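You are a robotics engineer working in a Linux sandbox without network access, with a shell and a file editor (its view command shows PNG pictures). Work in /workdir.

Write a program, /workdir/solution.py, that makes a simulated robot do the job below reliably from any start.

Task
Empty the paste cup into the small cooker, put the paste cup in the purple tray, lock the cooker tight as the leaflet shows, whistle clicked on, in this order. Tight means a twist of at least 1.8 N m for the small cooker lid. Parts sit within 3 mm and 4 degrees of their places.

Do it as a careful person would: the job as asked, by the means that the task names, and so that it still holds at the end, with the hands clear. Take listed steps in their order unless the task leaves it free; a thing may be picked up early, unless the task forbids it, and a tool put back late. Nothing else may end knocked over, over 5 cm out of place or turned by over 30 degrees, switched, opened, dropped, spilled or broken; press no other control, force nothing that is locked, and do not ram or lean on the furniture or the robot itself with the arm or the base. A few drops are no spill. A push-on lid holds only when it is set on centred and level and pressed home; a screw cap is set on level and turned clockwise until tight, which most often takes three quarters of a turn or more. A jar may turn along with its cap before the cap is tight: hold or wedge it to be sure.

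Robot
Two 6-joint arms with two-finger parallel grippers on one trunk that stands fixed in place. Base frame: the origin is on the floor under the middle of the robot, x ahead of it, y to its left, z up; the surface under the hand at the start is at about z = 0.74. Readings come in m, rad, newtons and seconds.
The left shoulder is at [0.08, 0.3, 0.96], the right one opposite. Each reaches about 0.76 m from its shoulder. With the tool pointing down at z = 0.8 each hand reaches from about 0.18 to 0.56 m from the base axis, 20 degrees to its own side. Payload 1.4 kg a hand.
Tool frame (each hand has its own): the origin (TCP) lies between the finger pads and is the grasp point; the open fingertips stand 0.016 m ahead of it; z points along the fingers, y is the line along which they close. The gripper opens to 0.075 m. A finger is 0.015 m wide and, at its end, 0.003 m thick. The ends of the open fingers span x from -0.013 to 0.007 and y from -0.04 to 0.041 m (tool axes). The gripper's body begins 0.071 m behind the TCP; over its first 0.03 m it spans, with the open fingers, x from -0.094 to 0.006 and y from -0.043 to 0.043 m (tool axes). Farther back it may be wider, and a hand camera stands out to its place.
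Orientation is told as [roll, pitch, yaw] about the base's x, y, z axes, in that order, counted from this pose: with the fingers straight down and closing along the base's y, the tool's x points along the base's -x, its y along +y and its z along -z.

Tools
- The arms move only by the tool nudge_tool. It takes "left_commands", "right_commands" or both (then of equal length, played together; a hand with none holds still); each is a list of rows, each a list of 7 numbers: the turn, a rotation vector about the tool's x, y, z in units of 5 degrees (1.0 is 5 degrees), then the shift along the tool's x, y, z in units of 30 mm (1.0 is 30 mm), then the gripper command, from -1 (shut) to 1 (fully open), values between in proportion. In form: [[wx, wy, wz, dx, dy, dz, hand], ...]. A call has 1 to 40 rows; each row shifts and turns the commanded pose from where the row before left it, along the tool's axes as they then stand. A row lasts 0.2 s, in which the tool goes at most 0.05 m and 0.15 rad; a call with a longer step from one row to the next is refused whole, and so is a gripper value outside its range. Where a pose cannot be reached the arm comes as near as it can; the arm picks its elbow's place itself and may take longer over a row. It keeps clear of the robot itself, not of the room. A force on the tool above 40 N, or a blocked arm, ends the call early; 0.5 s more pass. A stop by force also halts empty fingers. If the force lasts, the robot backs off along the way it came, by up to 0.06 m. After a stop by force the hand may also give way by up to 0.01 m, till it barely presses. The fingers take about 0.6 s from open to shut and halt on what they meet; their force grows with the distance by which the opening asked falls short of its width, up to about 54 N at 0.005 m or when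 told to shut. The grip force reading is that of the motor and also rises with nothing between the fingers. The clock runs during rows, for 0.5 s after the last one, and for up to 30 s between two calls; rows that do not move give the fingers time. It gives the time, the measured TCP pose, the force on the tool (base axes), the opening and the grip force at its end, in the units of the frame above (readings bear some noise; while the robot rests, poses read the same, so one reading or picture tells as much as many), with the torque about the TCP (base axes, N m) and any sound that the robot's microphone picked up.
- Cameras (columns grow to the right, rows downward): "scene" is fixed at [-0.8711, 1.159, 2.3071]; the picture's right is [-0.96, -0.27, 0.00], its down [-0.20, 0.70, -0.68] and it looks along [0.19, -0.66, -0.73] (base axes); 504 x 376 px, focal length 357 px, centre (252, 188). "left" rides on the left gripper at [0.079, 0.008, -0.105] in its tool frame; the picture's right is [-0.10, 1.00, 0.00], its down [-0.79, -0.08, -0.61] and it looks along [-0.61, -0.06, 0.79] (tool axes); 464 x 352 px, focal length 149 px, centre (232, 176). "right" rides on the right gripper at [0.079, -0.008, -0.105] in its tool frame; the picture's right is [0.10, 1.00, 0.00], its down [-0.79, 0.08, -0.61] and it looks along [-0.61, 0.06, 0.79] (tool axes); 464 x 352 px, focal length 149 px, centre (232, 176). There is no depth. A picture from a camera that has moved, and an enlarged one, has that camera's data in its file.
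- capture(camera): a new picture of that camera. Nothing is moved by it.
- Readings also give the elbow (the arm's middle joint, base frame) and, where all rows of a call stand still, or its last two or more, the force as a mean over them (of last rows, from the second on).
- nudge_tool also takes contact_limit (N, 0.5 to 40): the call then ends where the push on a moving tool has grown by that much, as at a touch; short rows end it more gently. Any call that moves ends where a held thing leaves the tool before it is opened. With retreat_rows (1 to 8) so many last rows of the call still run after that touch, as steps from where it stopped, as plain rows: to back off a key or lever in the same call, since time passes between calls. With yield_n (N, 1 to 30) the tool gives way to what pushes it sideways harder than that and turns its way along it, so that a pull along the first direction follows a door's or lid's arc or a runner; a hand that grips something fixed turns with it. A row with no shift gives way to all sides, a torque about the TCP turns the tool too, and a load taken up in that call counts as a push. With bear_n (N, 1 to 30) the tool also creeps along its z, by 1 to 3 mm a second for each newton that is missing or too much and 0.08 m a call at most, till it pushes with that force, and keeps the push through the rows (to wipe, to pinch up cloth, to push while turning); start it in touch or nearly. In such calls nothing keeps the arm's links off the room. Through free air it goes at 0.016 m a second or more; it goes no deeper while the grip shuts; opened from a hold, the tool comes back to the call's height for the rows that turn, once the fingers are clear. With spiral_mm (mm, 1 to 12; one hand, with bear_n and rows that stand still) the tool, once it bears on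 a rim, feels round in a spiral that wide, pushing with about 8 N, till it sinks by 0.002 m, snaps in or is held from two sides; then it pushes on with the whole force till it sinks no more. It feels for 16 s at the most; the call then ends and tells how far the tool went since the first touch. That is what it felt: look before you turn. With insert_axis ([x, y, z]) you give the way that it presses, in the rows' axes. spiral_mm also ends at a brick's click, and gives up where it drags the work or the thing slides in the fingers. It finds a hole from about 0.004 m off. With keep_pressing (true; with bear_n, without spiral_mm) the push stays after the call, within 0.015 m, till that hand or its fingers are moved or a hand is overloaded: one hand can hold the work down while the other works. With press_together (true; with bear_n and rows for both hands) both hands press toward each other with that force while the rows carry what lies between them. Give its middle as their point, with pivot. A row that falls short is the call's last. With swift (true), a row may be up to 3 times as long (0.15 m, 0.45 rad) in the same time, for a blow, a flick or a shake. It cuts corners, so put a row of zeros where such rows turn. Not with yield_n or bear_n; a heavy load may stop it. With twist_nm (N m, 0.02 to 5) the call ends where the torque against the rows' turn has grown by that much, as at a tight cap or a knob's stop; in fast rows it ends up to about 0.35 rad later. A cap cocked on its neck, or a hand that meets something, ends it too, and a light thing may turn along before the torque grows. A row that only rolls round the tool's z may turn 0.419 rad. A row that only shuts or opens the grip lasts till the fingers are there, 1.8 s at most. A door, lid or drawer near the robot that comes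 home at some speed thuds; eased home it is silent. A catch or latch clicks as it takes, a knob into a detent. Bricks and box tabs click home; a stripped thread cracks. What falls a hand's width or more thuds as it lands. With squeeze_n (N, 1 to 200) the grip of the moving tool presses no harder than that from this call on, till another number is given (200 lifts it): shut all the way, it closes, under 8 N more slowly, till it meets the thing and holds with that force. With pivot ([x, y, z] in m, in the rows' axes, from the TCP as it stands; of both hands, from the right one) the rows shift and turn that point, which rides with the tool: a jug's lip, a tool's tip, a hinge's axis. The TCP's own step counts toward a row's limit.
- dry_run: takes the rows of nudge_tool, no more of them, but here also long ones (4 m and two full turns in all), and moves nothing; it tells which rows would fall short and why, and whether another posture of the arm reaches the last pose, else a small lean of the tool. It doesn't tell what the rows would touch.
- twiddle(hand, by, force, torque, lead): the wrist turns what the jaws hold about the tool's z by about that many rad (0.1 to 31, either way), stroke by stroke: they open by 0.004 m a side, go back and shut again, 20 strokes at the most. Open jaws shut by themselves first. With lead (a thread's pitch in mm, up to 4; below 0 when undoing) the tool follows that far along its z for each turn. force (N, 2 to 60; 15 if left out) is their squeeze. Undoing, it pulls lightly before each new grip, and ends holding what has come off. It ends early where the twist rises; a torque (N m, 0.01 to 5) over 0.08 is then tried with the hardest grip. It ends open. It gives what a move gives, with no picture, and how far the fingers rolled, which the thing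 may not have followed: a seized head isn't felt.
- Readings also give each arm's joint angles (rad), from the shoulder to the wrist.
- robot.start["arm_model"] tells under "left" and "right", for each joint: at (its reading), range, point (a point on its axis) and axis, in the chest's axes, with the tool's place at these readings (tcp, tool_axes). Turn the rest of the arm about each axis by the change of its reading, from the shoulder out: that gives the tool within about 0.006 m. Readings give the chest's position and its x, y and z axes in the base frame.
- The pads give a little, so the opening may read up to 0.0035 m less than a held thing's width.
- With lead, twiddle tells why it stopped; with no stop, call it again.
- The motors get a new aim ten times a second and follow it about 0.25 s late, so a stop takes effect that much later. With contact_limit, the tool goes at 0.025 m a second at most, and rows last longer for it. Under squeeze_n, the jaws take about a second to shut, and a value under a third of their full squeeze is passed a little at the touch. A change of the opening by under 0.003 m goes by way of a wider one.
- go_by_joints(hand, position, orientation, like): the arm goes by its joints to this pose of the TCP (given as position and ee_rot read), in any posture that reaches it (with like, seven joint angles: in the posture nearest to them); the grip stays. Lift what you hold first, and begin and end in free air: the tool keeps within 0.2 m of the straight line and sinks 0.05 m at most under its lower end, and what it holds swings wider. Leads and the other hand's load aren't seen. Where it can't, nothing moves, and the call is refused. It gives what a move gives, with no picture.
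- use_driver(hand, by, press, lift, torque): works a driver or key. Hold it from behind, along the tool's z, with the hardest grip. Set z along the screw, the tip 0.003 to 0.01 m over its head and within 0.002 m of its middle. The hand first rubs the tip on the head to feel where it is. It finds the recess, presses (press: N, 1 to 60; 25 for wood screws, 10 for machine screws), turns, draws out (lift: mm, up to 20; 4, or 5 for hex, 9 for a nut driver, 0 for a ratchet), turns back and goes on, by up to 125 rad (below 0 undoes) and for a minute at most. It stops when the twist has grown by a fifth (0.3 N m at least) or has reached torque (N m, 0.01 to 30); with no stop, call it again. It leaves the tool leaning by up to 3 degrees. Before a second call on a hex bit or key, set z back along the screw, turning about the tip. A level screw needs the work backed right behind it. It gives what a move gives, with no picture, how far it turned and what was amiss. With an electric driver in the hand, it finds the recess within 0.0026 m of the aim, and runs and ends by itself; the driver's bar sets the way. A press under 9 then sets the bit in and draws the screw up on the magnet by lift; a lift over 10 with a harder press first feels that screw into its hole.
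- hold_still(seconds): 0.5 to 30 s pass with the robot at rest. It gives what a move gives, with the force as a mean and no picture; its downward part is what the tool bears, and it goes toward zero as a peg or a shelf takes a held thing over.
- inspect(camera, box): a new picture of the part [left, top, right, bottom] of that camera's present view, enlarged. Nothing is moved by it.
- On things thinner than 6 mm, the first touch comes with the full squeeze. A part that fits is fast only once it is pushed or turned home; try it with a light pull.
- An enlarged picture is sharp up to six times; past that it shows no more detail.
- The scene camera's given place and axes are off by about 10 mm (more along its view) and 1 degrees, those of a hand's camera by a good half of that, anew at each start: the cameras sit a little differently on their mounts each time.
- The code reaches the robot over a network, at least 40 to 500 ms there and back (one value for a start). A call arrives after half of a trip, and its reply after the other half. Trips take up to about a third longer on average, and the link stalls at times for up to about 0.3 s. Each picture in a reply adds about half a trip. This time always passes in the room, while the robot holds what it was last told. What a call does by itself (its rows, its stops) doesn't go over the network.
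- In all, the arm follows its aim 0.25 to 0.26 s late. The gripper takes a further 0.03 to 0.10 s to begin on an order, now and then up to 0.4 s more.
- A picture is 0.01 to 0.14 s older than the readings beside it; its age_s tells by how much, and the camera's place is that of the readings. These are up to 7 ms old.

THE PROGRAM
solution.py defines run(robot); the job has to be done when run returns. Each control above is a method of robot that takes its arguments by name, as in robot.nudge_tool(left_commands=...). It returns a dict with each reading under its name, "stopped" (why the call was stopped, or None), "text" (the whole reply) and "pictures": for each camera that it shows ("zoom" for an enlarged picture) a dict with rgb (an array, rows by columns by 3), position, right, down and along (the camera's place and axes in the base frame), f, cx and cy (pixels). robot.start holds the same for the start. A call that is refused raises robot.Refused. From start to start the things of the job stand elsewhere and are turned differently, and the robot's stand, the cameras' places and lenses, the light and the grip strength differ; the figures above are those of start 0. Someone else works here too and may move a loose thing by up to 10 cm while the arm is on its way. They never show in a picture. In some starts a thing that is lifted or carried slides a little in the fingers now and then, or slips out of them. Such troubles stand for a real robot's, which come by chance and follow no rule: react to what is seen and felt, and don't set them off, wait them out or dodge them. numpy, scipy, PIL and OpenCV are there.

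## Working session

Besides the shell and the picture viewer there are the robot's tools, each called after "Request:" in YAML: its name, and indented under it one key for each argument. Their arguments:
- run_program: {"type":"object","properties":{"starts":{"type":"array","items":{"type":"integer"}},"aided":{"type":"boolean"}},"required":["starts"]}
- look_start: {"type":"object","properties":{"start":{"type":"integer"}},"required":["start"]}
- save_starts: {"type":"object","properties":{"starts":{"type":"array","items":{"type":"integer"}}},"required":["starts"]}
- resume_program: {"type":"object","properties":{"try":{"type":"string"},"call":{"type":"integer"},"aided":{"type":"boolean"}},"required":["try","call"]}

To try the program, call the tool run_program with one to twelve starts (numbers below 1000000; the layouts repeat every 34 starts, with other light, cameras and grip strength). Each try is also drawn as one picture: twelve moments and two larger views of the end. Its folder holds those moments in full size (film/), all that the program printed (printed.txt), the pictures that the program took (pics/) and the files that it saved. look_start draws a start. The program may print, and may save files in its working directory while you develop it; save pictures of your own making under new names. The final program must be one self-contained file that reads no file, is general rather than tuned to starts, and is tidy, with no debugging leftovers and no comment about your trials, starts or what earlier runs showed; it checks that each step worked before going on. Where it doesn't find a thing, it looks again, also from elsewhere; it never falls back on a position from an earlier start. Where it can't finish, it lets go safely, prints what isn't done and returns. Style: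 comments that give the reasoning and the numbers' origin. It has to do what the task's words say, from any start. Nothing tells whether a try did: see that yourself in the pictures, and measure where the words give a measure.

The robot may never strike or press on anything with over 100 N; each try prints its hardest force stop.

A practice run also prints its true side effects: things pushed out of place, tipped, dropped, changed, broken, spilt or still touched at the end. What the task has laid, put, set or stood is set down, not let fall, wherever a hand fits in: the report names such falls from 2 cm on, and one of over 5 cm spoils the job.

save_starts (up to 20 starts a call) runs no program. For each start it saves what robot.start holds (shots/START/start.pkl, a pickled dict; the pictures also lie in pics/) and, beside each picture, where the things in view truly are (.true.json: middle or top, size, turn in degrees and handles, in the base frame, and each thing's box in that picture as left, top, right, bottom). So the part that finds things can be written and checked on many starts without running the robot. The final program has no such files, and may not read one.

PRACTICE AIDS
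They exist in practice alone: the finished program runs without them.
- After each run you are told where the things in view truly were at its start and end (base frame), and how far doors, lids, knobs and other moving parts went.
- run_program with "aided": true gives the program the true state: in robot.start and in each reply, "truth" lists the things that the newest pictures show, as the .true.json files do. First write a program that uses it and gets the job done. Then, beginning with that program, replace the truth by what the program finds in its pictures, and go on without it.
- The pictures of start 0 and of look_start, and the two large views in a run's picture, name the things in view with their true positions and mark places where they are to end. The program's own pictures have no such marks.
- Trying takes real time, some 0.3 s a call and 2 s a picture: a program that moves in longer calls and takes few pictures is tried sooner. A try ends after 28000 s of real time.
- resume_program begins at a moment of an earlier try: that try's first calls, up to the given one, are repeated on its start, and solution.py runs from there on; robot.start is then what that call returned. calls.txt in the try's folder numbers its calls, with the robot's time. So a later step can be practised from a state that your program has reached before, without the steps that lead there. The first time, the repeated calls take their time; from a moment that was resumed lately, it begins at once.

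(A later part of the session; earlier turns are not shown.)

```bash
cd /workdir; cat src/50_plan.py
```

```text
# ------------------------------------------------------------------ planning

ROOM = 0.010  # least clearance at the work, about twice the calibrated error of the hand
TRANSIT = 0.025  # least clearance on the way, where the soft arm strays more
SHY = 0.04  # more between the arms, since the robot's own guard halts them up to 6 cm apart
SLACK = 3.5 * DEG  # kept from the joints' limits, for friction lag and later corrections
RISE = np.array([0, 0.025, 0.06])  # every grasp and every place is entered from above, through these heights
ALL_ROUND = np.arange(0, 360, 10) * DEG
SHELF = [Block((-0.3, 0.15), (-0.38, 0.38), 0, 0.93), Drum(0.06, 0, 2)]  # the robot's own shelf and mast

PUSH_POINT = np.array([-0.006, 0, 0.015])  # the shut fingertips' corner that meets a handle's side
PUSH_HEIGHT = {1: 0.076, -1: LID_SEAT + 0.017}  # low on the pot's handle and on the lid's, as pushing fingers ride up
TWIST = 2.6  # N m; the 1.8 that are asked, and a margin for the joints' friction in the reading
LOCK_STEP = 3 * DEG  # 1 cm at the handles' ends, over which the soft arms gain about 5 N
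LOCK_TURN = 36.5 * DEG  # from setting the lid on to its stop, where the handles are in line


class Hold:
    """How a thing is held.

    `tools` are tool poses in its frame, each with a merit. The jaws come with `opening` and stop at
    `width`. `allowed` is the error that the grasp bears, in mm: along the hand, along the jaws, and upward.
    """

    def __init__(self, tools, merit, opening, width, allowed, yaws=ALL_ROUND):
        self.tools = turn(2, yaws) @ tools[:, None]  # a round thing may be held from any side
        self.merit, self.opening, self.width = np.asarray(merit, float), opening, width
        self.allowed, self.yaws = allowed, yaws


class Goal:
    """Poses at which a thing may be set down, each with a merit, relative to the thing that is to bear it.

    A close fit has an `entry`: the height above the seat at which the thing must be centred.
    """

    def __init__(self, support, poses, merit=0.0, entry=None):
        self.support, self.poses, self.merit, self.entry = support, poses, merit + np.zeros(len(poses)), entry

    def frame(self):
        return np.eye(4) if self.support is None else self.support.world()


def make_holds(world):
    """The hand leans outward, since that adds reach and brings the work into its camera's view.

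    Tilts are in degrees. The cup's and the whistle's odd ones are for picking them up when they have fallen over.
    """
    cup, rim, lid, knob = (np.array(tilts) for tilts in (
        (25, 35, 45, 55, -40, -52, -70, -90, 90, 110, 130), (38, 38, 26, 26, 46, 46), (20, 32, 8, -6, 20, 32, 8, 41),
        (40, 28, 48, -42, -55, -72, -90, 65, 78, 92, 108, 122, 136)))
    # The gasket is pinched across its section, the fingertips' lower corner level with its underside.
    corner = 0.016 * np.cos(rim * DEG) + 0.006 * np.sin(rim * DEG)
    by_the_ends = shift(z=0.0155) @ turn(0, np.array([90, -90]) * DEG)
    sides, backward = np.array([1, -1] * 3), np.repeat([0, 1], 4)
    return {
        world.cup: Hold(hand(0, 0, 0.047, 0, cup * DEG), -1.5 * (abs(cup - 40) > 20), OPEN, 0.0535, (2, 3, 4)),
        world.gasket: Hold(hand(GASKET_RADIUS, -0.004 * sides, corner, sides * np.pi / 2, rim * DEG),
                           -abs(rim - 38) / 50, 0.03, 0.0068, (5, 2, 1.2)),
        # The lid is heavy, so it is held where the handle joins it.
        world.lid: Hold(hand(0.105, 0, 0.031 + 0.002 * (lid > 40), np.pi * (1 - backward), lid * DEG),
                        -abs(lid - 20) / 80 - 0.15 * backward, 0.07, 0.0386, (3, 2, 2), yaws=np.zeros(1)),
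        world.whistle: Hold(np.vstack([hand(0, 0, np.where(knob > 60, 0.009, 0.02), 0, knob * DEG), by_the_ends]),
                            np.r_[-np.minimum(abs(knob - 40) / 50, 1), -1, -1], 0.048, 0.0272, (1.2, 2.5, 2.5))}


def gap(solid, frame, parts):
    """The least distance from a solid or thing at a frame to each group of balls."""
    return (solid.distance(place(invert(frame), parts[..., :3])) - parts[..., 3]).min(-1)


def gap_between(parts, others):
    apart = cdist(parts.reshape(-1, 4)[:, :3], others[:, :3]) - others[:, 3]
    return (apart.min(1).reshape(parts.shape[:-1]) - parts[..., 3]).min(-1)


class Planner:
    """Chooses among sampled poses by reach and by clearance from all that is known to be there."""

    def __init__(self, world):
        self.world, self.arms, self.holds = world, world.arms, make_holds(world)

    def other(self, arm):
        return self.arms[arm is self.arms[0]]

    def bulk(self, arm, q):
        """An arm and what it holds, as balls."""
        parts, thing = arm_parts(arm, q, arm.width), self.world.held(arm)
        if thing:
            parts.append(balls(place(arm.tool(q) @ thing.pose, thing.skin), 0.004))
        return np.concatenate(parts, -2)

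    def clearance(self, arm, q, width, carried=None, grip=None, touch=(), others=None):
        """The room around an arm in each posture. Fingers and a carried thing may meet the things in `touch`."""
        parts = arm_parts(arm, q, width)
        if grip is not None:
            parts.insert(0, balls(place(arm.tool(q) @ grip, carried.skin), 0.0))
        fine, coarse = np.concatenate(parts[:-6], -2), np.concatenate(parts[-6:], -2)
        whole = np.concatenate(parts[:-3], -2)
        # Fingers go where they are sent more exactly than the wrist does, so they need less room.
        room = np.minimum(fine[..., 2].min(-1) + 0.022, (coarse[..., 2] - coarse[..., 3]).min(-1) - TRAY_FLOOR) - TABLE
        room = np.min([room, *(gap(solid, np.eye(4), whole) for solid in SHELF),
                       gap(Drum(0.07, 0, 1.1), shift(*arm.base[:2]), whole)], axis=0)
        for thing in self.world.things:
            if thing.pose is not None and thing is not carried and thing.holder() is None:
                room = np.minimum(room, gap(thing, thing.world(), coarse))
                if thing not in touch and (thing.parent or thing) not in touch:
                    room = np.minimum(room, gap(thing, thing.world(), fine) + 0.005)
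        if others is not None:
            room = np.minimum(room, gap_between(np.concatenate(parts, -2), others) - SHY)
        return room

    def rate(self, arm, tools, width, carried=None, grip=None, touch=(), others=None, need=ROOM):
        """Scores of up to 2 for moves, whose poses run along the first axis; minus infinity if impossible."""
        q = arm.solve(tools)
        slack, score = arm.slack(q).min(0), np.full(q.shape[1:-1], -np.inf)
        good = (slack > SLACK) & (abs(tools[0, ..., 2, 1]) < 0.45)
        if good.any():
            grip = None if grip is None else np.broadcast_to(grip, tools.shape)[:, good]
            room = self.clearance(arm, q[:, good], width, carried, grip, touch, others).min(0)
            score[good] = np.where(room > need, np.minimum(room / 0.022, 1), -np.inf)
            # Away from the joints' limits, with a straight wrist and with level jaws is best.
            score[good] += np.minimum(slack[good] / (15 * DEG), 1) - 0.15 * abs(q[0, good, 4])
            score[good] -= 4 * abs(tools[0, good, 2, 1])
        return score

    def access(self, arm, thing, goal, tools=None):
        """For each of a goal's poses and each kind of hold: the best score, and its tool pose in the thing's frame."""
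        hold = self.holds[thing]
        tools = hold.tools if tools is None else tools
        moves = shift(z=RISE[:, None, None, None]) @ goal.frame() @ goal.poses[:, None, None] @ tools
        score = self.rate(arm, moves, hold.opening, thing, invert(tools), touch=(goal.support,))
        return score.max(-1) + goal.merit[:, None], tools[np.arange(len(tools)), score.argmax(-1)]

    def grasps(self, arm, thing):
        """For each kind of hold: the best score for a thing where it is, and that tool pose in its frame."""
        hold = self.holds[thing]
        moves = shift(z=RISE[:, None, None]) @ thing.world() @ hold.tools
        # What has fallen may lie in a tight spot, where a light brush of a finger has to be put up with.
        score = self.rate(arm, moves, hold.opening, thing, touch=(thing, thing.parent), need=ROOM * (not thing.fallen))
        return score.max(-1), hold.tools[np.arange(len(score)), score.argmax(-1)]

    def transfer(self, thing, goal, pour=False):
        """The best arm and hold to take a thing to a goal: (score, arm, tool pose in the thing's frame)."""
        hold, options = self.holds[thing], []
        for arm in self.arms:
            score, tools = self.grasps(arm, thing)
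            for kind in np.flatnonzero(np.isfinite(score)):
                end = self.access(arm, thing, goal, hold.tools[kind][None])[0].max(initial=-np.inf)
                if pour:  # a cup that cannot go straight on to the tray will be set down for the other arm
                    end = self.pour(arm, invert(tools[kind]))[0] + max(0.5 * end, -0.3)
                options.append((score[kind] + hold.merit[kind] + end, arm, tools[kind]))
        return max(options, key=lambda option: option[0], default=(-np.inf, None, None))

    def room_at(self, thing, poses):
        """How far a thing would stand from all others at each of some poses; the tray does not count."""
        skins = balls(place(poses, thing.skin), 0.0)
        return np.min([gap(each, each.world(), skins) for each in self.world.things
                       if each not in (thing, self.world.tray) and each.pose is not None and not each.holder()], axis=0)

    def free_places(self, thing):
        """Places on the table with room for a thing, the nearer the better."""
        world, count = self.world, 300 if thing.turns else 40
        x, y, yaw = world.random.uniform([*world.area[0], 0], [*world.area[1], 2 * np.pi], (10 * count, 3)).T
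        spots = upright(x, y, TABLE, yaw)
        if thing.fallen and not thing.full:  # its hold may only allow laying it down, turned another way
            count *= 3
            spots[np.arange(len(spots)) % 3 > 0] @= thing.stances[0]
        # A place is beside the tray, or for a small thing well inside it.
        outside = (abs(place(invert(world.tray.world()) @ spots, thing.skin)[..., :2]) - TRAY_HALF).max(-1)
        inside = (outside.max(1) < -0.03) & (thing is world.whistle)
        spots[inside, 2, 3] += TRAY_FLOOR
        spots = spots[(inside | (outside.min(1) > 0.015)) & (self.room_at(thing, spots) > 0.02)][:count]
        return Goal(None, spots, -length(origin(spots) - origin(thing.world())) - 2 * lean(spots))

    def stopover(self, thing, goal):
        """Free places to set a thing down for a new grasp, from which some hold leads on to the goal."""
        places = self.free_places(thing)
        merit = np.full(len(places.poses), -np.inf)
        for arm in self.arms:
            onward = self.access(arm, thing, goal)[0].max(0, initial=-np.inf) + self.holds[thing].merit
            good = np.isfinite(onward)
            if good.any():
                here = self.access(arm, thing, places, self.holds[thing].tools[good])[0]
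                merit = np.maximum(merit, (here + onward[good]).max(1))
        return Goal(None, places.poses[np.isfinite(merit)], merit[np.isfinite(merit)])

    def tray_places(self):
        """Places for the cup, the better the more room they leave at the things that are handled later."""
        world, (x, y) = self.world, TRAY_HALF - 0.047
        poses = shift(np.linspace(-x, x, 4)[:, None], np.linspace(-y, y, 7), TRAY_FLOOR).reshape(-1, 4, 4)
        spots = world.tray.world() @ poses
        room = self.room_at(world.cup, spots)
        good = (room > 0.012) & (length((origin(spots) - origin(world.gasket.world()))[:, :2]) > GASKET_RADIUS)
        return Goal(world.tray, poses[good], 10 * np.minimum(room[good], 0.06) - 0.6)

    def pour(self, arm, grip):
        """The best way to tip the held cup over the pot: (score, the cup's poses in the pot's frame)."""
        pot, cup = self.world.pot, self.world.cup
        angle = np.arange(0, 141, 10)[:, None, None] * DEG
        # The lip stays 1 cm short of the pot's axis, as the paste leaves it with some speed.
        tipped = turn(2, ALL_ROUND[:, None]) @ shift(-0.01) @ turn(1, angle) @ shift(-0.028, 0, -0.072) @ turn(2, ALL_ROUND)
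        above = pot.world() @ shift(z=0.165) @ tipped @ invert(grip)
        tipped = tipped[:, arm.slack(arm.solve(above[[0, 5, 11]])).min(0) > -5 * DEG]
        if tipped.shape[1] == 0:
            return -np.inf, None
        # It is as low as it can be with cup and hand 15 mm above the plane of the rim.
        body = np.vstack([*hand_parts(self.holds[cup].width), balls(place(grip, cup.skin), 0.0)])
        height = POT_TOP + 0.015 - (place(tipped @ invert(grip), body[:, :3])[..., 2] - body[:, 3]).min(-1)
        tipped = shift(z=height) @ tipped
        q = arm.solve(pot.world() @ tipped @ invert(grip))
        slack = np.minimum.accumulate(arm.slack(q))
        smooth = abs(np.diff(q, axis=0, prepend=q[:1])).max(-1) < 35 * DEG
        room = self.clearance(arm, q, self.holds[cup].width, cup, grip)
        count = np.logical_and.accumulate((slack > 2.5 * DEG) & smooth & (room > ROOM)).sum(0)
        # The paste runs from 55 degrees on and is out by 110; more tilt clears the last of it.
        score = np.where(count > 11, 0.3 * (count - 12) + np.minimum(slack[11] / (10 * DEG), 1), -np.inf)
        score -= 12 * (height[6:12].max(0) - 0.16)
        best = np.argmax(score)
        return score[best], tipped[:count[best], best]

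    def push_poses(self, pot, way, angles, radius, skew, tilt):
        """Tool poses that push, the pot's handle anticlockwise (way 1) or the lid's clockwise (way -1)."""
        tip = turn(2, angles) @ shift(radius, -way * 0.014, PUSH_HEIGHT[way]) @ turn(2, -angles)
        return pot @ tip @ hand(0, 0, 0, way * np.pi / 2 + skew, tilt) @ shift(*-PUSH_POINT)

    def pushers(self, pot):
        """Two arms that can push the handles together, as (arm, way, radius, skew, tilt) each; or None."""
        # With less than 55 degrees of tilt, the wide root of the fingers would meet the other handle.
        skew, tilt = (v.ravel() * DEG for v in np.meshgrid(np.arange(-40, 41, 10), (58, 64)))
        best = -np.inf, None
        for (holder, pusher), radius in itertools.product((self.arms, self.arms[::-1]), (0.195, 0.175, 0.155)):
            ranked = []
            for arm, way, angles in ((holder, 1, [-9, -9, 3]), (pusher, -1, [38, 38, -5])):
                poses = self.push_poses(pot, way, np.array(angles)[:, None] * DEG, radius, skew, tilt)
                poses[0] = shift(z=0.04) @ poses[0]
                score = self.rate(arm, poses, 0.0, touch=(self.world.pot, self.world.lid)) - abs(skew) - abs(tilt - 58 * DEG)
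                force = way * pot[:3, 1] * 1.3 * TWIST / radius
                ranked.append([(score[i], (arm, way, radius, skew[i], tilt[i]), q) for i, q in enumerate(arm.solve(poses[2]))
                               if np.isfinite(score[i]) and arm.slack(q + arm.deflection(q, force, PUSH_POINT)) > 0])
            for a, b in itertools.product(*ranked):
                score = a[0] + b[0] + 20 * (radius - 0.195)
                if score > best[0] and gap_between(np.vstack(arm_parts(holder, a[2], 0.0)[2:]),
                                                   np.vstack(arm_parts(pusher, b[2], 0.0))) > 0.008:
                    best = score, [a[1], b[1]]
        return best[1]

    def aside(self, arm):
        """A posture on the arm's own side: high up if the hand is empty, else so low that a fall does no harm."""
        thing = self.world.held(arm)
        if thing is None:
            return arm.solve(hand(0.3, 0.48 * arm.side, 1.08, 35 * DEG * arm.side, 20 * DEG))
        x, z, yaw = (v.ravel() for v in np.meshgrid((0.32, 0.4, 0.48), (0.81, 0.86, 0.92, 0.98), ALL_ROUND))
        stance = np.eye(4) if thing.full else attitude(thing.world())
        tools = upright(x, 0.52 * arm.side, z, yaw) @ stance @ invert(thing.pose)
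        score = self.rate(arm, tools[None], arm.width, thing, thing.pose, need=TRANSIT)
        return arm.solve(tools[np.argmax(score - 5 * z)])

    def line(self, arm, goal):
        """Joint angles for a straight move of the tool."""
        step = difference(arm.tool(), goal)
        parts = np.linspace(0, 1, int(max(length(step[3:]) / 0.004, length(step[:3]) / 0.03)) + 2)[1:]
        path = arm.solve(arm.tool() @ small_move(parts[:, None] * step))
        if arm.slack(path[-1]) < -0.5 * DEG or abs(np.diff([arm.q, *path], axis=0)).max() > 15 * DEG:
            raise Trouble("a straight move is out of reach")
        return path

    def route(self, arm, goal, detours=True):
        """A free joint path to a posture: direct if possible, else by random points, mostly higher up; or None."""
        carried, random = self.world.held(arm), self.world.random
        grip, others = carried and carried.pose, self.bulk(self.other(arm), self.other(arm).q)

        def room(q):
            return self.clearance(arm, q, max(arm.width, arm.opening), carried, grip, others=others)

        def spare(q):
            """Room beyond what is needed. Near its ends a path needs little more than they have themselves."""
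            away = length(origin(arm.tool(q)) - origin(arm.tool(ends))[:, None])
            return room(q) - np.minimum(TRANSIT, (own[:, None] - 0.002 + 0.15 * away).min(0))

        def leg(a, b):
            path = np.linspace(a, b, int(abs(b - a) @ [25, 25, 20, 10, 10, 4]) + 2)
            if carried and carried.full:  # it has to stay upright
                poses = arm.tool(path) @ grip
                path = arm.solve(upright(*origin(poses).T, heading(poses)) @ invert(grip))
                if arm.slack(path).min() < DEG or abs(np.diff(path, axis=0)).max() > 25 * DEG:
                    return None
            return path if (spare(path) > 0).all() else None

        ends = np.array([arm.q, goal])
        own = room(ends)
        if own[1] < 0.3 * ROOM or arm.slack(goal) < 0:
            return None
        direct = leg(*ends)
        if direct is not None or not detours:
            return direct
        # Ways grow from both ends until a point is reached from both. The later rounds feel out of tight spots.
        trees = [[end[None]] for end in ends]
        for rank, scatter in enumerate((0.2, 0.5) + (0.08, 0.2, 0.4) * 3):
            if rank < 2:
                middles = arm.q + random.uniform(-0.1, 1.1, (400, 1)) * (goal - arm.q) - 0.25 * SHOULDER
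            else:
                middles = random.choice([way[-1] for way in min(trees, key=len)], 120)
            points = middles + scatter * random.normal(size=middles.shape)
            points = points[arm.slack(points) > SLACK]
            points = points[spare(points) > 0.01 * (rank < 2)]
            for point in points[np.argsort(length(points[:, None] - ends).sum(1))][:40]:
                reached = []
                for tree in trees:
                    nearest_way = min(tree, key=lambda way: length(way[-1] - point))
                    for way in tree[:1] + [nearest_way] * (nearest_way is not tree[0]):
                        step = leg(way[-1], point)
                        if step is not None:
                            reached.append(np.vstack([way, step]))
                            tree.append(reached[-1])
                            break
                if len(reached) == 2:
                    return np.vstack([reached[0], reached[1][::-1]])
        return None

    def viewpoints(self, arm, points, distance, slant, others=None):
        """A few unlike postures from which a camera sees some points, best first, clear of the balls `others`.

        `distance` and `slant` (from the vertical) are those that the line of sight should have.
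        """
        middle = (points.min(0) + points.max(0)) / 2
        bearing = np.arctan2(*(middle - arm.base)[1::-1])
        yaw, tilt, far, aside = (v.ravel() for v in np.meshgrid(
            bearing + np.arange(-100, 101, 20) * DEG, np.arange(-5, 56, 10) * DEG, (0.8, 1, 1.25, 1.55), (-0.5, 0, 0.5)))
        # The part of the picture that the fingers leave free is centred 8 degrees off the tool's z.
        sight = vectors(-0.14, aside, 1)
        sight *= (far * distance / length(sight))[:, None]
        tools = hand(*middle, yaw, tilt) @ shift(*-(origin(arm.mount) + sight).T)
        score = self.rate(arm, tools[None], arm.width, others=others, need=TRANSIT)
        good = np.isfinite(score)
        if not good.any():
            return []
        eyes, seen = origin(tools[good] @ arm.mount)[:, None], place(invert(tools[good] @ arm.mount), points)
        shown = (abs(seen[..., 0]) < 1.3 * seen[..., 2]) & (abs(seen[..., 1] / seen[..., 2] + 0.62) < 0.5)
        rays = points - eyes
        for *centre, radius in () if others is None else others[others[:, 3] > 0.005]:
            along = np.clip(((centre - eyes) * rays).sum(-1) / length(rays)**2, 0, 1)
            shown &= length(eyes + along[..., None] * rays - centre) > radius + 0.008
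        line = middle + (eyes - middle) * np.linspace(0.1, 0.7, 13)[:, None]
        for thing in self.world.things:
            if thing.pose is not None and not thing.holder() and gap(thing, thing.world(), balls(points, 0.0)) > 0.001:
                shown &= gap(thing, thing.world(), balls(line, 0.01))[:, None] > 0
        steep = np.arccos((eyes[:, 0, 2] - middle[2]) / (far[good] * distance))
        score = (0.2 * score - abs(np.log(far)) - 0.3 * abs(aside))[good] + 4 * shown.mean(1) - 5 * (steep - slant)**2
        postures, order = [], np.argsort(-score)
        for q in arm.solve(tools[good][order[score[order] > score.max() - 0.8]]):
            if all(length(q - better) > 0.4 for better in postures):
                postures.append(q)
        return postures[:8]
```

```bash
cd /workdir; cat src/60_hands.py
```

```text
# ------------------------------------------------------------ looking, handling

# Places of the left hand (x, y, z, tilt) from which its camera looks over the table; the right one's are mirrored.
LOOKOUTS = [(0.33, 0.3, 1.08, 20), (0.35, 0.1, 1.05, 18), (0.44, 0.42, 1.0, 12), (0.42, 0.2, 1.02, 12),
            (0.5, 0.15, 0.99, 32), (0.5, 0.45, 0.99, 32), (0.28, 0.45, 1.04, 5), (0.28, 0.1, 1.04, 5)]
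HOVER = 0.012  # a thing is lined up this far above its first touch; the hand's height scatters by up to 6 mm
BEYOND = 0.004  # and it is lowered this much too far, so that it surely touches


def lookout(arm, x, y, z, tilt):
    return arm.solve(hand(x, y * arm.side, z, 0, tilt * DEG))


def gauge(tool, ahead, aside, up):
    """Turns a miss into multiples of what is allowed (mm): level along the hand, along its jaws, and upward."""
    jaws = tool[:3, 1]
    return np.array([np.cross(jaws, [0, 0, 1]) / ahead, jaws / aside, [0, 0, 1 / up]]) * 1000


class Hands:
    """Looks, grasps and set-downs, each checked before the next begins."""

    def __init__(self, robot):
        self.motors = Motors(robot)
        self.world = World(self.motors)
        self.plan = Planner(self.world)
        self.arms = self.motors.arms
        self.fall = None  # the point of the table over which a thing has left the hand

    def travel(self, arm, *postures):
        """Go to the first of some postures to which the way is direct, or failing that, to which there is any."""
        for detours, q in [(False, q) for q in postures] + [(True, q) for q in postures[:2]]:
            if abs(q - arm.q).max() < 1.5 * DEG:
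                return
            path = self.plan.route(arm, q, detours)
            if path is not None:
                return self.motors.follow({arm: path}, 0.65 if self.world.held(arm) else 1.0)
        raise NoWay("no free way was found")

    def straight(self, arm, tool, pace=0.3):
        self.motors.follow({arm: self.plan.line(arm, tool)}, pace)

    def rise(self, arm, height, pace=0.3):
        """Lift the hand straight up, as far toward a height as the arm can."""
        tools = shift(z=np.linspace(height, 0, 9)) @ arm.tool()
        self.straight(arm, tools[np.argmax(arm.slack(arm.solve(tools)) > min(DEG, arm.slack(arm.q) - 1e-6))], pace)

    def park(self, arm):
        try:
            self.travel(arm, self.plan.aside(arm))
        except NoWay:  # the arms may be crossed
            for each in (self.plan.other(arm), arm):
                self.travel(each, self.plan.aside(each))

    def make_way(self, arm, *postures):
        """Park the other arm if it is near this one's way through some postures."""
        other = self.plan.other(arm)
        way = np.vstack([np.linspace(a, b, 6)[1:] for a, b in zip((arm.q, *postures), postures)])
        if gap_between(self.plan.bulk(arm, way), self.plan.bulk(other, other.q)).min() < 0.06:
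            self.park(other)

    def settle(self, arm, point, goal, allowed):
        """Bring a point of the tool to a place; `allowed` is a gauge for the miss.

        Friction leaves each joint about 0.25 degrees off. The wrist has the shortest lever, so it does
        the fine work, and the shoulder moves only for what the wrist cannot do.
        """
        for _ in range(4):
            miss = allowed @ (goal - place(arm.tool(), point[None])[0])
            if abs(miss).max() < 1:
                return
            slopes = allowed @ arm.jacobian(arm.q, point)
            for joints in ([3, 4], [1, 3, 4]):
                change = np.zeros(6)
                change[joints] = np.linalg.lstsq(slopes[:, joints], miss, rcond=None)[0]
                if abs(miss - slopes @ change).max() < 0.8:
                    break
            self.motors.adjust(arm, np.clip(change, -2 * DEG, 2 * DEG) * (abs(change) > 0.1 * DEG))

    def see(self, arm, *things):
        """Measure things in one enlarged picture; gives those that were found."""
        picture = self.world.shoot(arm, self.world.frame(arm, things))
        return [thing for thing in things if self.world.find(picture, thing)]

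    def scan(self, arm):
        """Measure all the loose things that a camera shows; gives those that were found."""
        world, picture = self.world, self.world.shoot(arm)
        if world.leaflet.pose is None:
            world.detect(picture, world.leaflet)
        return [thing for thing in sorted(world.things, key=lambda thing: thing.parent is not None)
                if thing.edges and not thing.hidden and not thing.holder() and world.find(picture, thing)]

    def overlook(self, points, distance):
        """Bring the nearest empty hand's camera to look down on some points, and give that arm."""
        free = [arm for arm in self.arms if not self.world.held(arm)]
        arm = min(free, key=lambda arm: length(arm.base - points.mean(0)))
        views = self.plan.viewpoints(arm, points, distance, 15 * DEG)
        self.make_way(arm, arm.q, *views[:1])
        self.travel(arm, *views)
        return arm

    def vantages(self):
        """Bring a camera to one place after another, first over and around where a thing fell; yields its arm."""
        offsets = [] if self.fall is None else [np.zeros(3), *ring(0.1, 0, 3) @ turn(2, self.world.random.uniform(0, 2))[:3, :3]]
        for offset in offsets:
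            with contextlib.suppress(Trouble):
                yield self.overlook(self.fall + offset + ring(0.1, 0, 8), 0.27)
        for spot, arm in itertools.product(LOOKOUTS, self.arms[::-1]):
            if not self.world.held(arm):
                with contextlib.suppress(Trouble):
                    self.make_way(arm, lookout(arm, *spot))
                    self.travel(arm, lookout(arm, *spot))
                    yield arm

    def search(self, things):
        """Look over the table from one place after another until all the things have been seen."""
        wanted = {thing for thing in things if not (thing.holder() or thing.hidden or thing.parent is self.world.lid)}
        for arm in self.vantages() if wanted else ():
            wanted -= set(self.scan(arm))
            if not wanted:
                self.fall = None
                break
        if wanted:
            raise Trouble("not found: " + ", ".join(sorted(thing.name for thing in wanted)))

    def look_at(self, thing):
        """Measure a thing from close above, and give the arm that looked."""
        arm = self.overlook(place(thing.world(), thing.skin), 0.2 + 0.6 * thing.size)
        seen = thing in self.scan(arm)
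        if thing.side and thing.parent is None:  # it takes an enlarged picture to tell how it stands or lies
            seen |= self.world.detect(self.world.shoot(arm, self.world.frame(arm, [thing])), thing)
        if not seen:
            raise Trouble("the %s is not where it was" % thing.name)
        return arm

    def gripped(self, arm, thing):
        """The jaws show a thing's width to within the give of the pads, a sixth of it or 2.5 mm."""
        width = self.plan.holds[thing].width
        return abs(arm.width - width) < max(0.0025, width / 6)

    def check_grip(self, arm, thing):
        if not self.gripped(arm, thing):
            raise Trouble("the %s is not in the hand" % thing.name)

    def unmoved(self, thing, before):
        step = difference(before, thing.world())
        return length(step[3:]) < 0.02 and length(step[:3]) < 10 * DEG

    def grasp_pose(self, thing, tool):
        """A grasp in the base frame, raised if the fingertips would dig into the table or clamp the pot's rim."""
        pose = thing.world() @ tool
        floor = origin(self.world.pot.world())[2] + POT_TOP + 0.001 if thing.parent is self.world.pot else self.world.floor(pose)
        half = self.plan.holds[thing].opening / 2
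        tips = place(pose, np.array(list(itertools.product((0.0056, -0.0044), (-half, half), [0.016]))))
        return shift(z=max(0, floor - tips[:, 2].min())) @ pose

    def pick(self, arm, thing, tool):
        """Grasp a thing with the tool at a pose in its frame, and lift it. Does nothing if it has been moved."""
        world, hold, before = self.world, self.plan.holds[thing], thing.world()
        high = arm.solve(shift(z=np.array([0.11, 0.09, 0.075, RISE[-1], 0.15])) @ before @ tool)
        room = self.plan.clearance(arm, high, hold.opening)
        high = high[np.argmax((arm.slack(high) > 0.9 * SLACK) & (room > 0.4 * ROOM))]
        self.make_way(arm, high, arm.solve(before @ tool))
        arm.opening = hold.opening
        self.travel(arm, high)
        # From high up the thing shows whole; the second look, close by, leaves little way to err on.
        for height in (place(before, thing.skin)[:, 2].max() - origin(before @ tool)[2] + 0.03, 0):
            if thing not in (self.scan(arm) if height else self.see(arm, thing)):
                raise Trouble("the %s is not where it was" % thing.name)
            if not self.unmoved(thing, before):
                return self.rise(arm, 0.04 * (not height))
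            thing.handled = thing.handled or not height
            self.straight(arm, shift(z=height) @ self.grasp_pose(thing, tool))
        pose = self.grasp_pose(thing, tool)
        self.settle(arm, np.zeros(3), origin(pose), gauge(pose, *hold.allowed))
        self.motors.jaws(arm, 0.0)
        self.check_grip(arm, thing)
        # Shutting centres the thing between the pads; otherwise it stays as it stood.
        grip = invert(arm.tool()) @ thing.world()
        grip = shift(y=-(grip @ tool)[1, 3]) @ grip
        world.put(thing, arm.tool() @ grip, slip(1.8, 1, firm=0.6), arm)
        self.bear(thing)
        world.loosen((arm, "joints"), 0.2 * abs(arm.sag(arm.q)))  # the links bend a little too, which no motor reads
        self.rise(arm, RISE[-1], 0.25)
        self.check_grip(arm, thing)
        if thing is not world.lid:  # a hand sees its lid at too flat an angle
            self.see(arm, thing)

    def watch(self, arm, points, postures):
        """Go to the first of some postures, and post the other hand to see some points meanwhile. Gives that arm."""
        self.make_way(arm, *postures)
        self.travel(arm, postures[0])
        other = self.plan.other(arm)
        views = self.plan.viewpoints(other, points, 0.27, 42 * DEG, np.vstack(self.plan.bulk(arm, postures)))
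        if views:
            self.travel(other, *views)
        return other

    def aim(self, arm, thing, goal):
        """The best of a goal's poses for a thing as it is now held, relative to the goal's support."""
        yaws = turn(2, self.plan.holds[thing].yaws)
        score, tools = self.plan.access(arm, thing, goal, (yaws @ invert(thing.pose))[None])
        if not np.isfinite(score).any():
            return None
        best = score[:, 0].argmax()
        return goal.poses[best] @ tools[best, 0] @ thing.pose

    def carry(self, thing, make_goal):
        """Carry a held thing high over its goal and make sure that this is still there. Gives goal, seat and watcher."""
        arm = thing.holder()
        for _ in range(3):
            goal = make_goal()
            seat = self.aim(arm, thing, goal)
            if seat is None:
                raise Trouble("the %s cannot be brought to its place as it is held" % thing.name)
            before = goal.frame() @ seat
            points = place(before, thing.skin)
            if goal.support:
                points = np.vstack([points, place(goal.frame(), goal.support.skin)])
            postures = arm.solve(shift(z=np.array([RISE[-1] - 0.01, 0])) @ before @ invert(thing.pose))
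            watcher = self.watch(arm, points, postures)
            if goal.support not in [None, *self.scan(watcher)] and goal.support not in self.scan(arm):
                raise Trouble("the %s is not where it was" % goal.support.name)
            after = goal.frame() @ seat
            free = goal.entry is not None or self.plan.room_at(thing, after[None]) > 0.005
            if free and length(origin(after - before)) < 0.02:
                return goal, seat, watcher
        raise Trouble("the place for the %s keeps changing" % thing.name)

    def lower(self, thing, goal, seat, watcher):
        """Line a held thing up over its seat by sight, and lower it until it touches."""
        arm, exact, before = thing.holder(), goal.entry is not None, goal.frame() @ seat
        eyes = [watcher] if thing is self.world.lid else [watcher, arm]
        for looks in range(5 if exact else 1):
            self.check_grip(arm, thing)
            if looks:
                seen = {each for eye in eyes for each in self.see(eye, goal.support, thing)}
                if thing not in seen or length(origin(goal.frame() @ seat - before)) > 0.02:
                    raise Trouble("the %s could not be lined up" % thing.name)
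            else:
                self.see(eyes[-1], thing)
            # The thing hovers on the arc along which the shoulder will lower it.
            point = origin(thing.pose)
            q = arm.solve(shift(z=goal.entry or 0.0) @ goal.frame() @ seat @ invert(thing.pose))
            arc = arm.jacobian(q, point)[:, 1]
            hover = arm.tool(q + SHOULDER * HOVER / arc[2])
            # It may miss that arc by 0.8 mm, a step of the sticky wrist, and be 7 mm off along it.
            allowed = np.array([[1, 0, -arc[0] / arc[2]], [0, 1, -arc[1] / arc[2]], [0, 0, 0.12]]) / 0.0008
            miss = abs(allowed @ origin(hover @ thing.pose - thing.world())).max()
            askew = length(difference(arm.tool(), hover)[:3]) > 2 * DEG
            if looks and miss < 1.15 + 0.15 * looks and not askew:
                break
            if miss > 6 or askew or not looks:
                self.straight(arm, hover, 0.25)
            if exact:
                self.settle(arm, point, origin(hover @ thing.pose), allowed)
        self.motors.sink(arm, point, origin(thing.world() - goal.frame() @ seat)[2] + BEYOND)

    def bear(self, thing):
        """Take up a held thing's weight with the next move."""
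        thing.holder().force, thing.holder().point = thing.weight * UP, place(thing.pose, thing.centre)[0]

    def press(self, thing, force):
        """Hand a held thing's weight over to its seat and press it down with some force more."""
        self.motors.exert(thing.holder(), -force * UP, origin(thing.pose))

    def release(self, thing, support=None, opening=None):
        """Let go of a thing that stands, and draw the hand away upward."""
        world, arm, pose = self.world, thing.holder(), thing.world()
        if support is None and lean(pose) > 45 * DEG:
            world.put(thing, shift(z=world.floor(pose) - place(pose, thing.skin)[:, 2].min()) @ pose, spread(5, 8, 5, 2))
        elif support is None:
            world.put(thing, upright(*origin(pose)[:2], world.floor(pose), heading(pose)), spread(0.3, 3, 4, 0.5))
        elif thing is world.lid:
            world.couple(pose, heading(invert(support.world()) @ pose))
        else:
            world.put(thing, pose, spread(2, 2, 2, 2), support)
        arm.force = np.zeros(3)
        self.motors.jaws(arm, opening or self.plan.holds[thing].opening)
        self.rise(arm, 0.08, 0.4)

    def set_down(self, thing, make_goal):
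        """Set a held thing down on the table or in the tray."""
        self.lower(thing, *self.carry(thing, make_goal))
        self.press(thing, 0.3)
        self.release(thing)

    def free_hands(self, keep=None):
        for thing in self.world.things:
            if thing.holder() and thing is not keep:
                self.set_down(thing, lambda: self.plan.free_places(thing))

    def fetch(self, thing, make_goal):
        """Get a thing into a hand that can bring it to a goal, setting it down for a new grasp if need be."""
        self.free_hands(keep=thing)
        for _ in range(5):
            if thing.holder():
                if self.aim(thing.holder(), thing, make_goal()) is not None:
                    return
                stopover = self.plan.stopover(thing, make_goal())
                self.set_down(thing, lambda: stopover)
                self.look_at(thing)
            score, arm, tool = self.plan.transfer(thing, make_goal())
            if not np.isfinite(score):
                score, arm, tool = self.plan.transfer(thing, self.plan.stopover(thing, make_goal()))
            if not np.isfinite(score):
                raise Trouble("no grasp leads on with the %s" % thing.name)
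            self.pick(arm, thing, tool)
        raise Trouble("the %s could not be fetched" % thing.name)

    def recover(self, needed, again):
        """After a trouble: note what is still held, draw both hands back, and look for the things needed next.

        If there is trouble `again` in the same step, the grasp may be to blame, so what is held is put down.
        """
        for arm in self.arms:
            thing = self.world.held(arm)
            if thing and self.gripped(arm, thing):
                self.bear(thing)
            else:
                if thing:  # there is no telling how far it has rolled
                    self.fall = np.r_[origin(thing.world())[:2], TABLE]
                    thing.pose = thing.parent = thing = None
                arm.force = np.zeros(3)
                if arm.opening == 0 and arm.width > 0.002:
                    self.motors.jaws(arm, min(arm.width + 0.02, OPEN))
            if self.plan.clearance(arm, arm.q, arm.width, thing, thing and thing.pose) < TRANSIT:
                self.rise(arm, 0.06)
        for arm in sorted(self.arms, key=lambda arm: self.world.held(arm) is not None):
            self.park(arm)
        self.search(needed)
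        if again:
            self.free_hands()
        for thing in needed:
            if thing.handled and thing.parent is None:
                self.look_at(thing)
```

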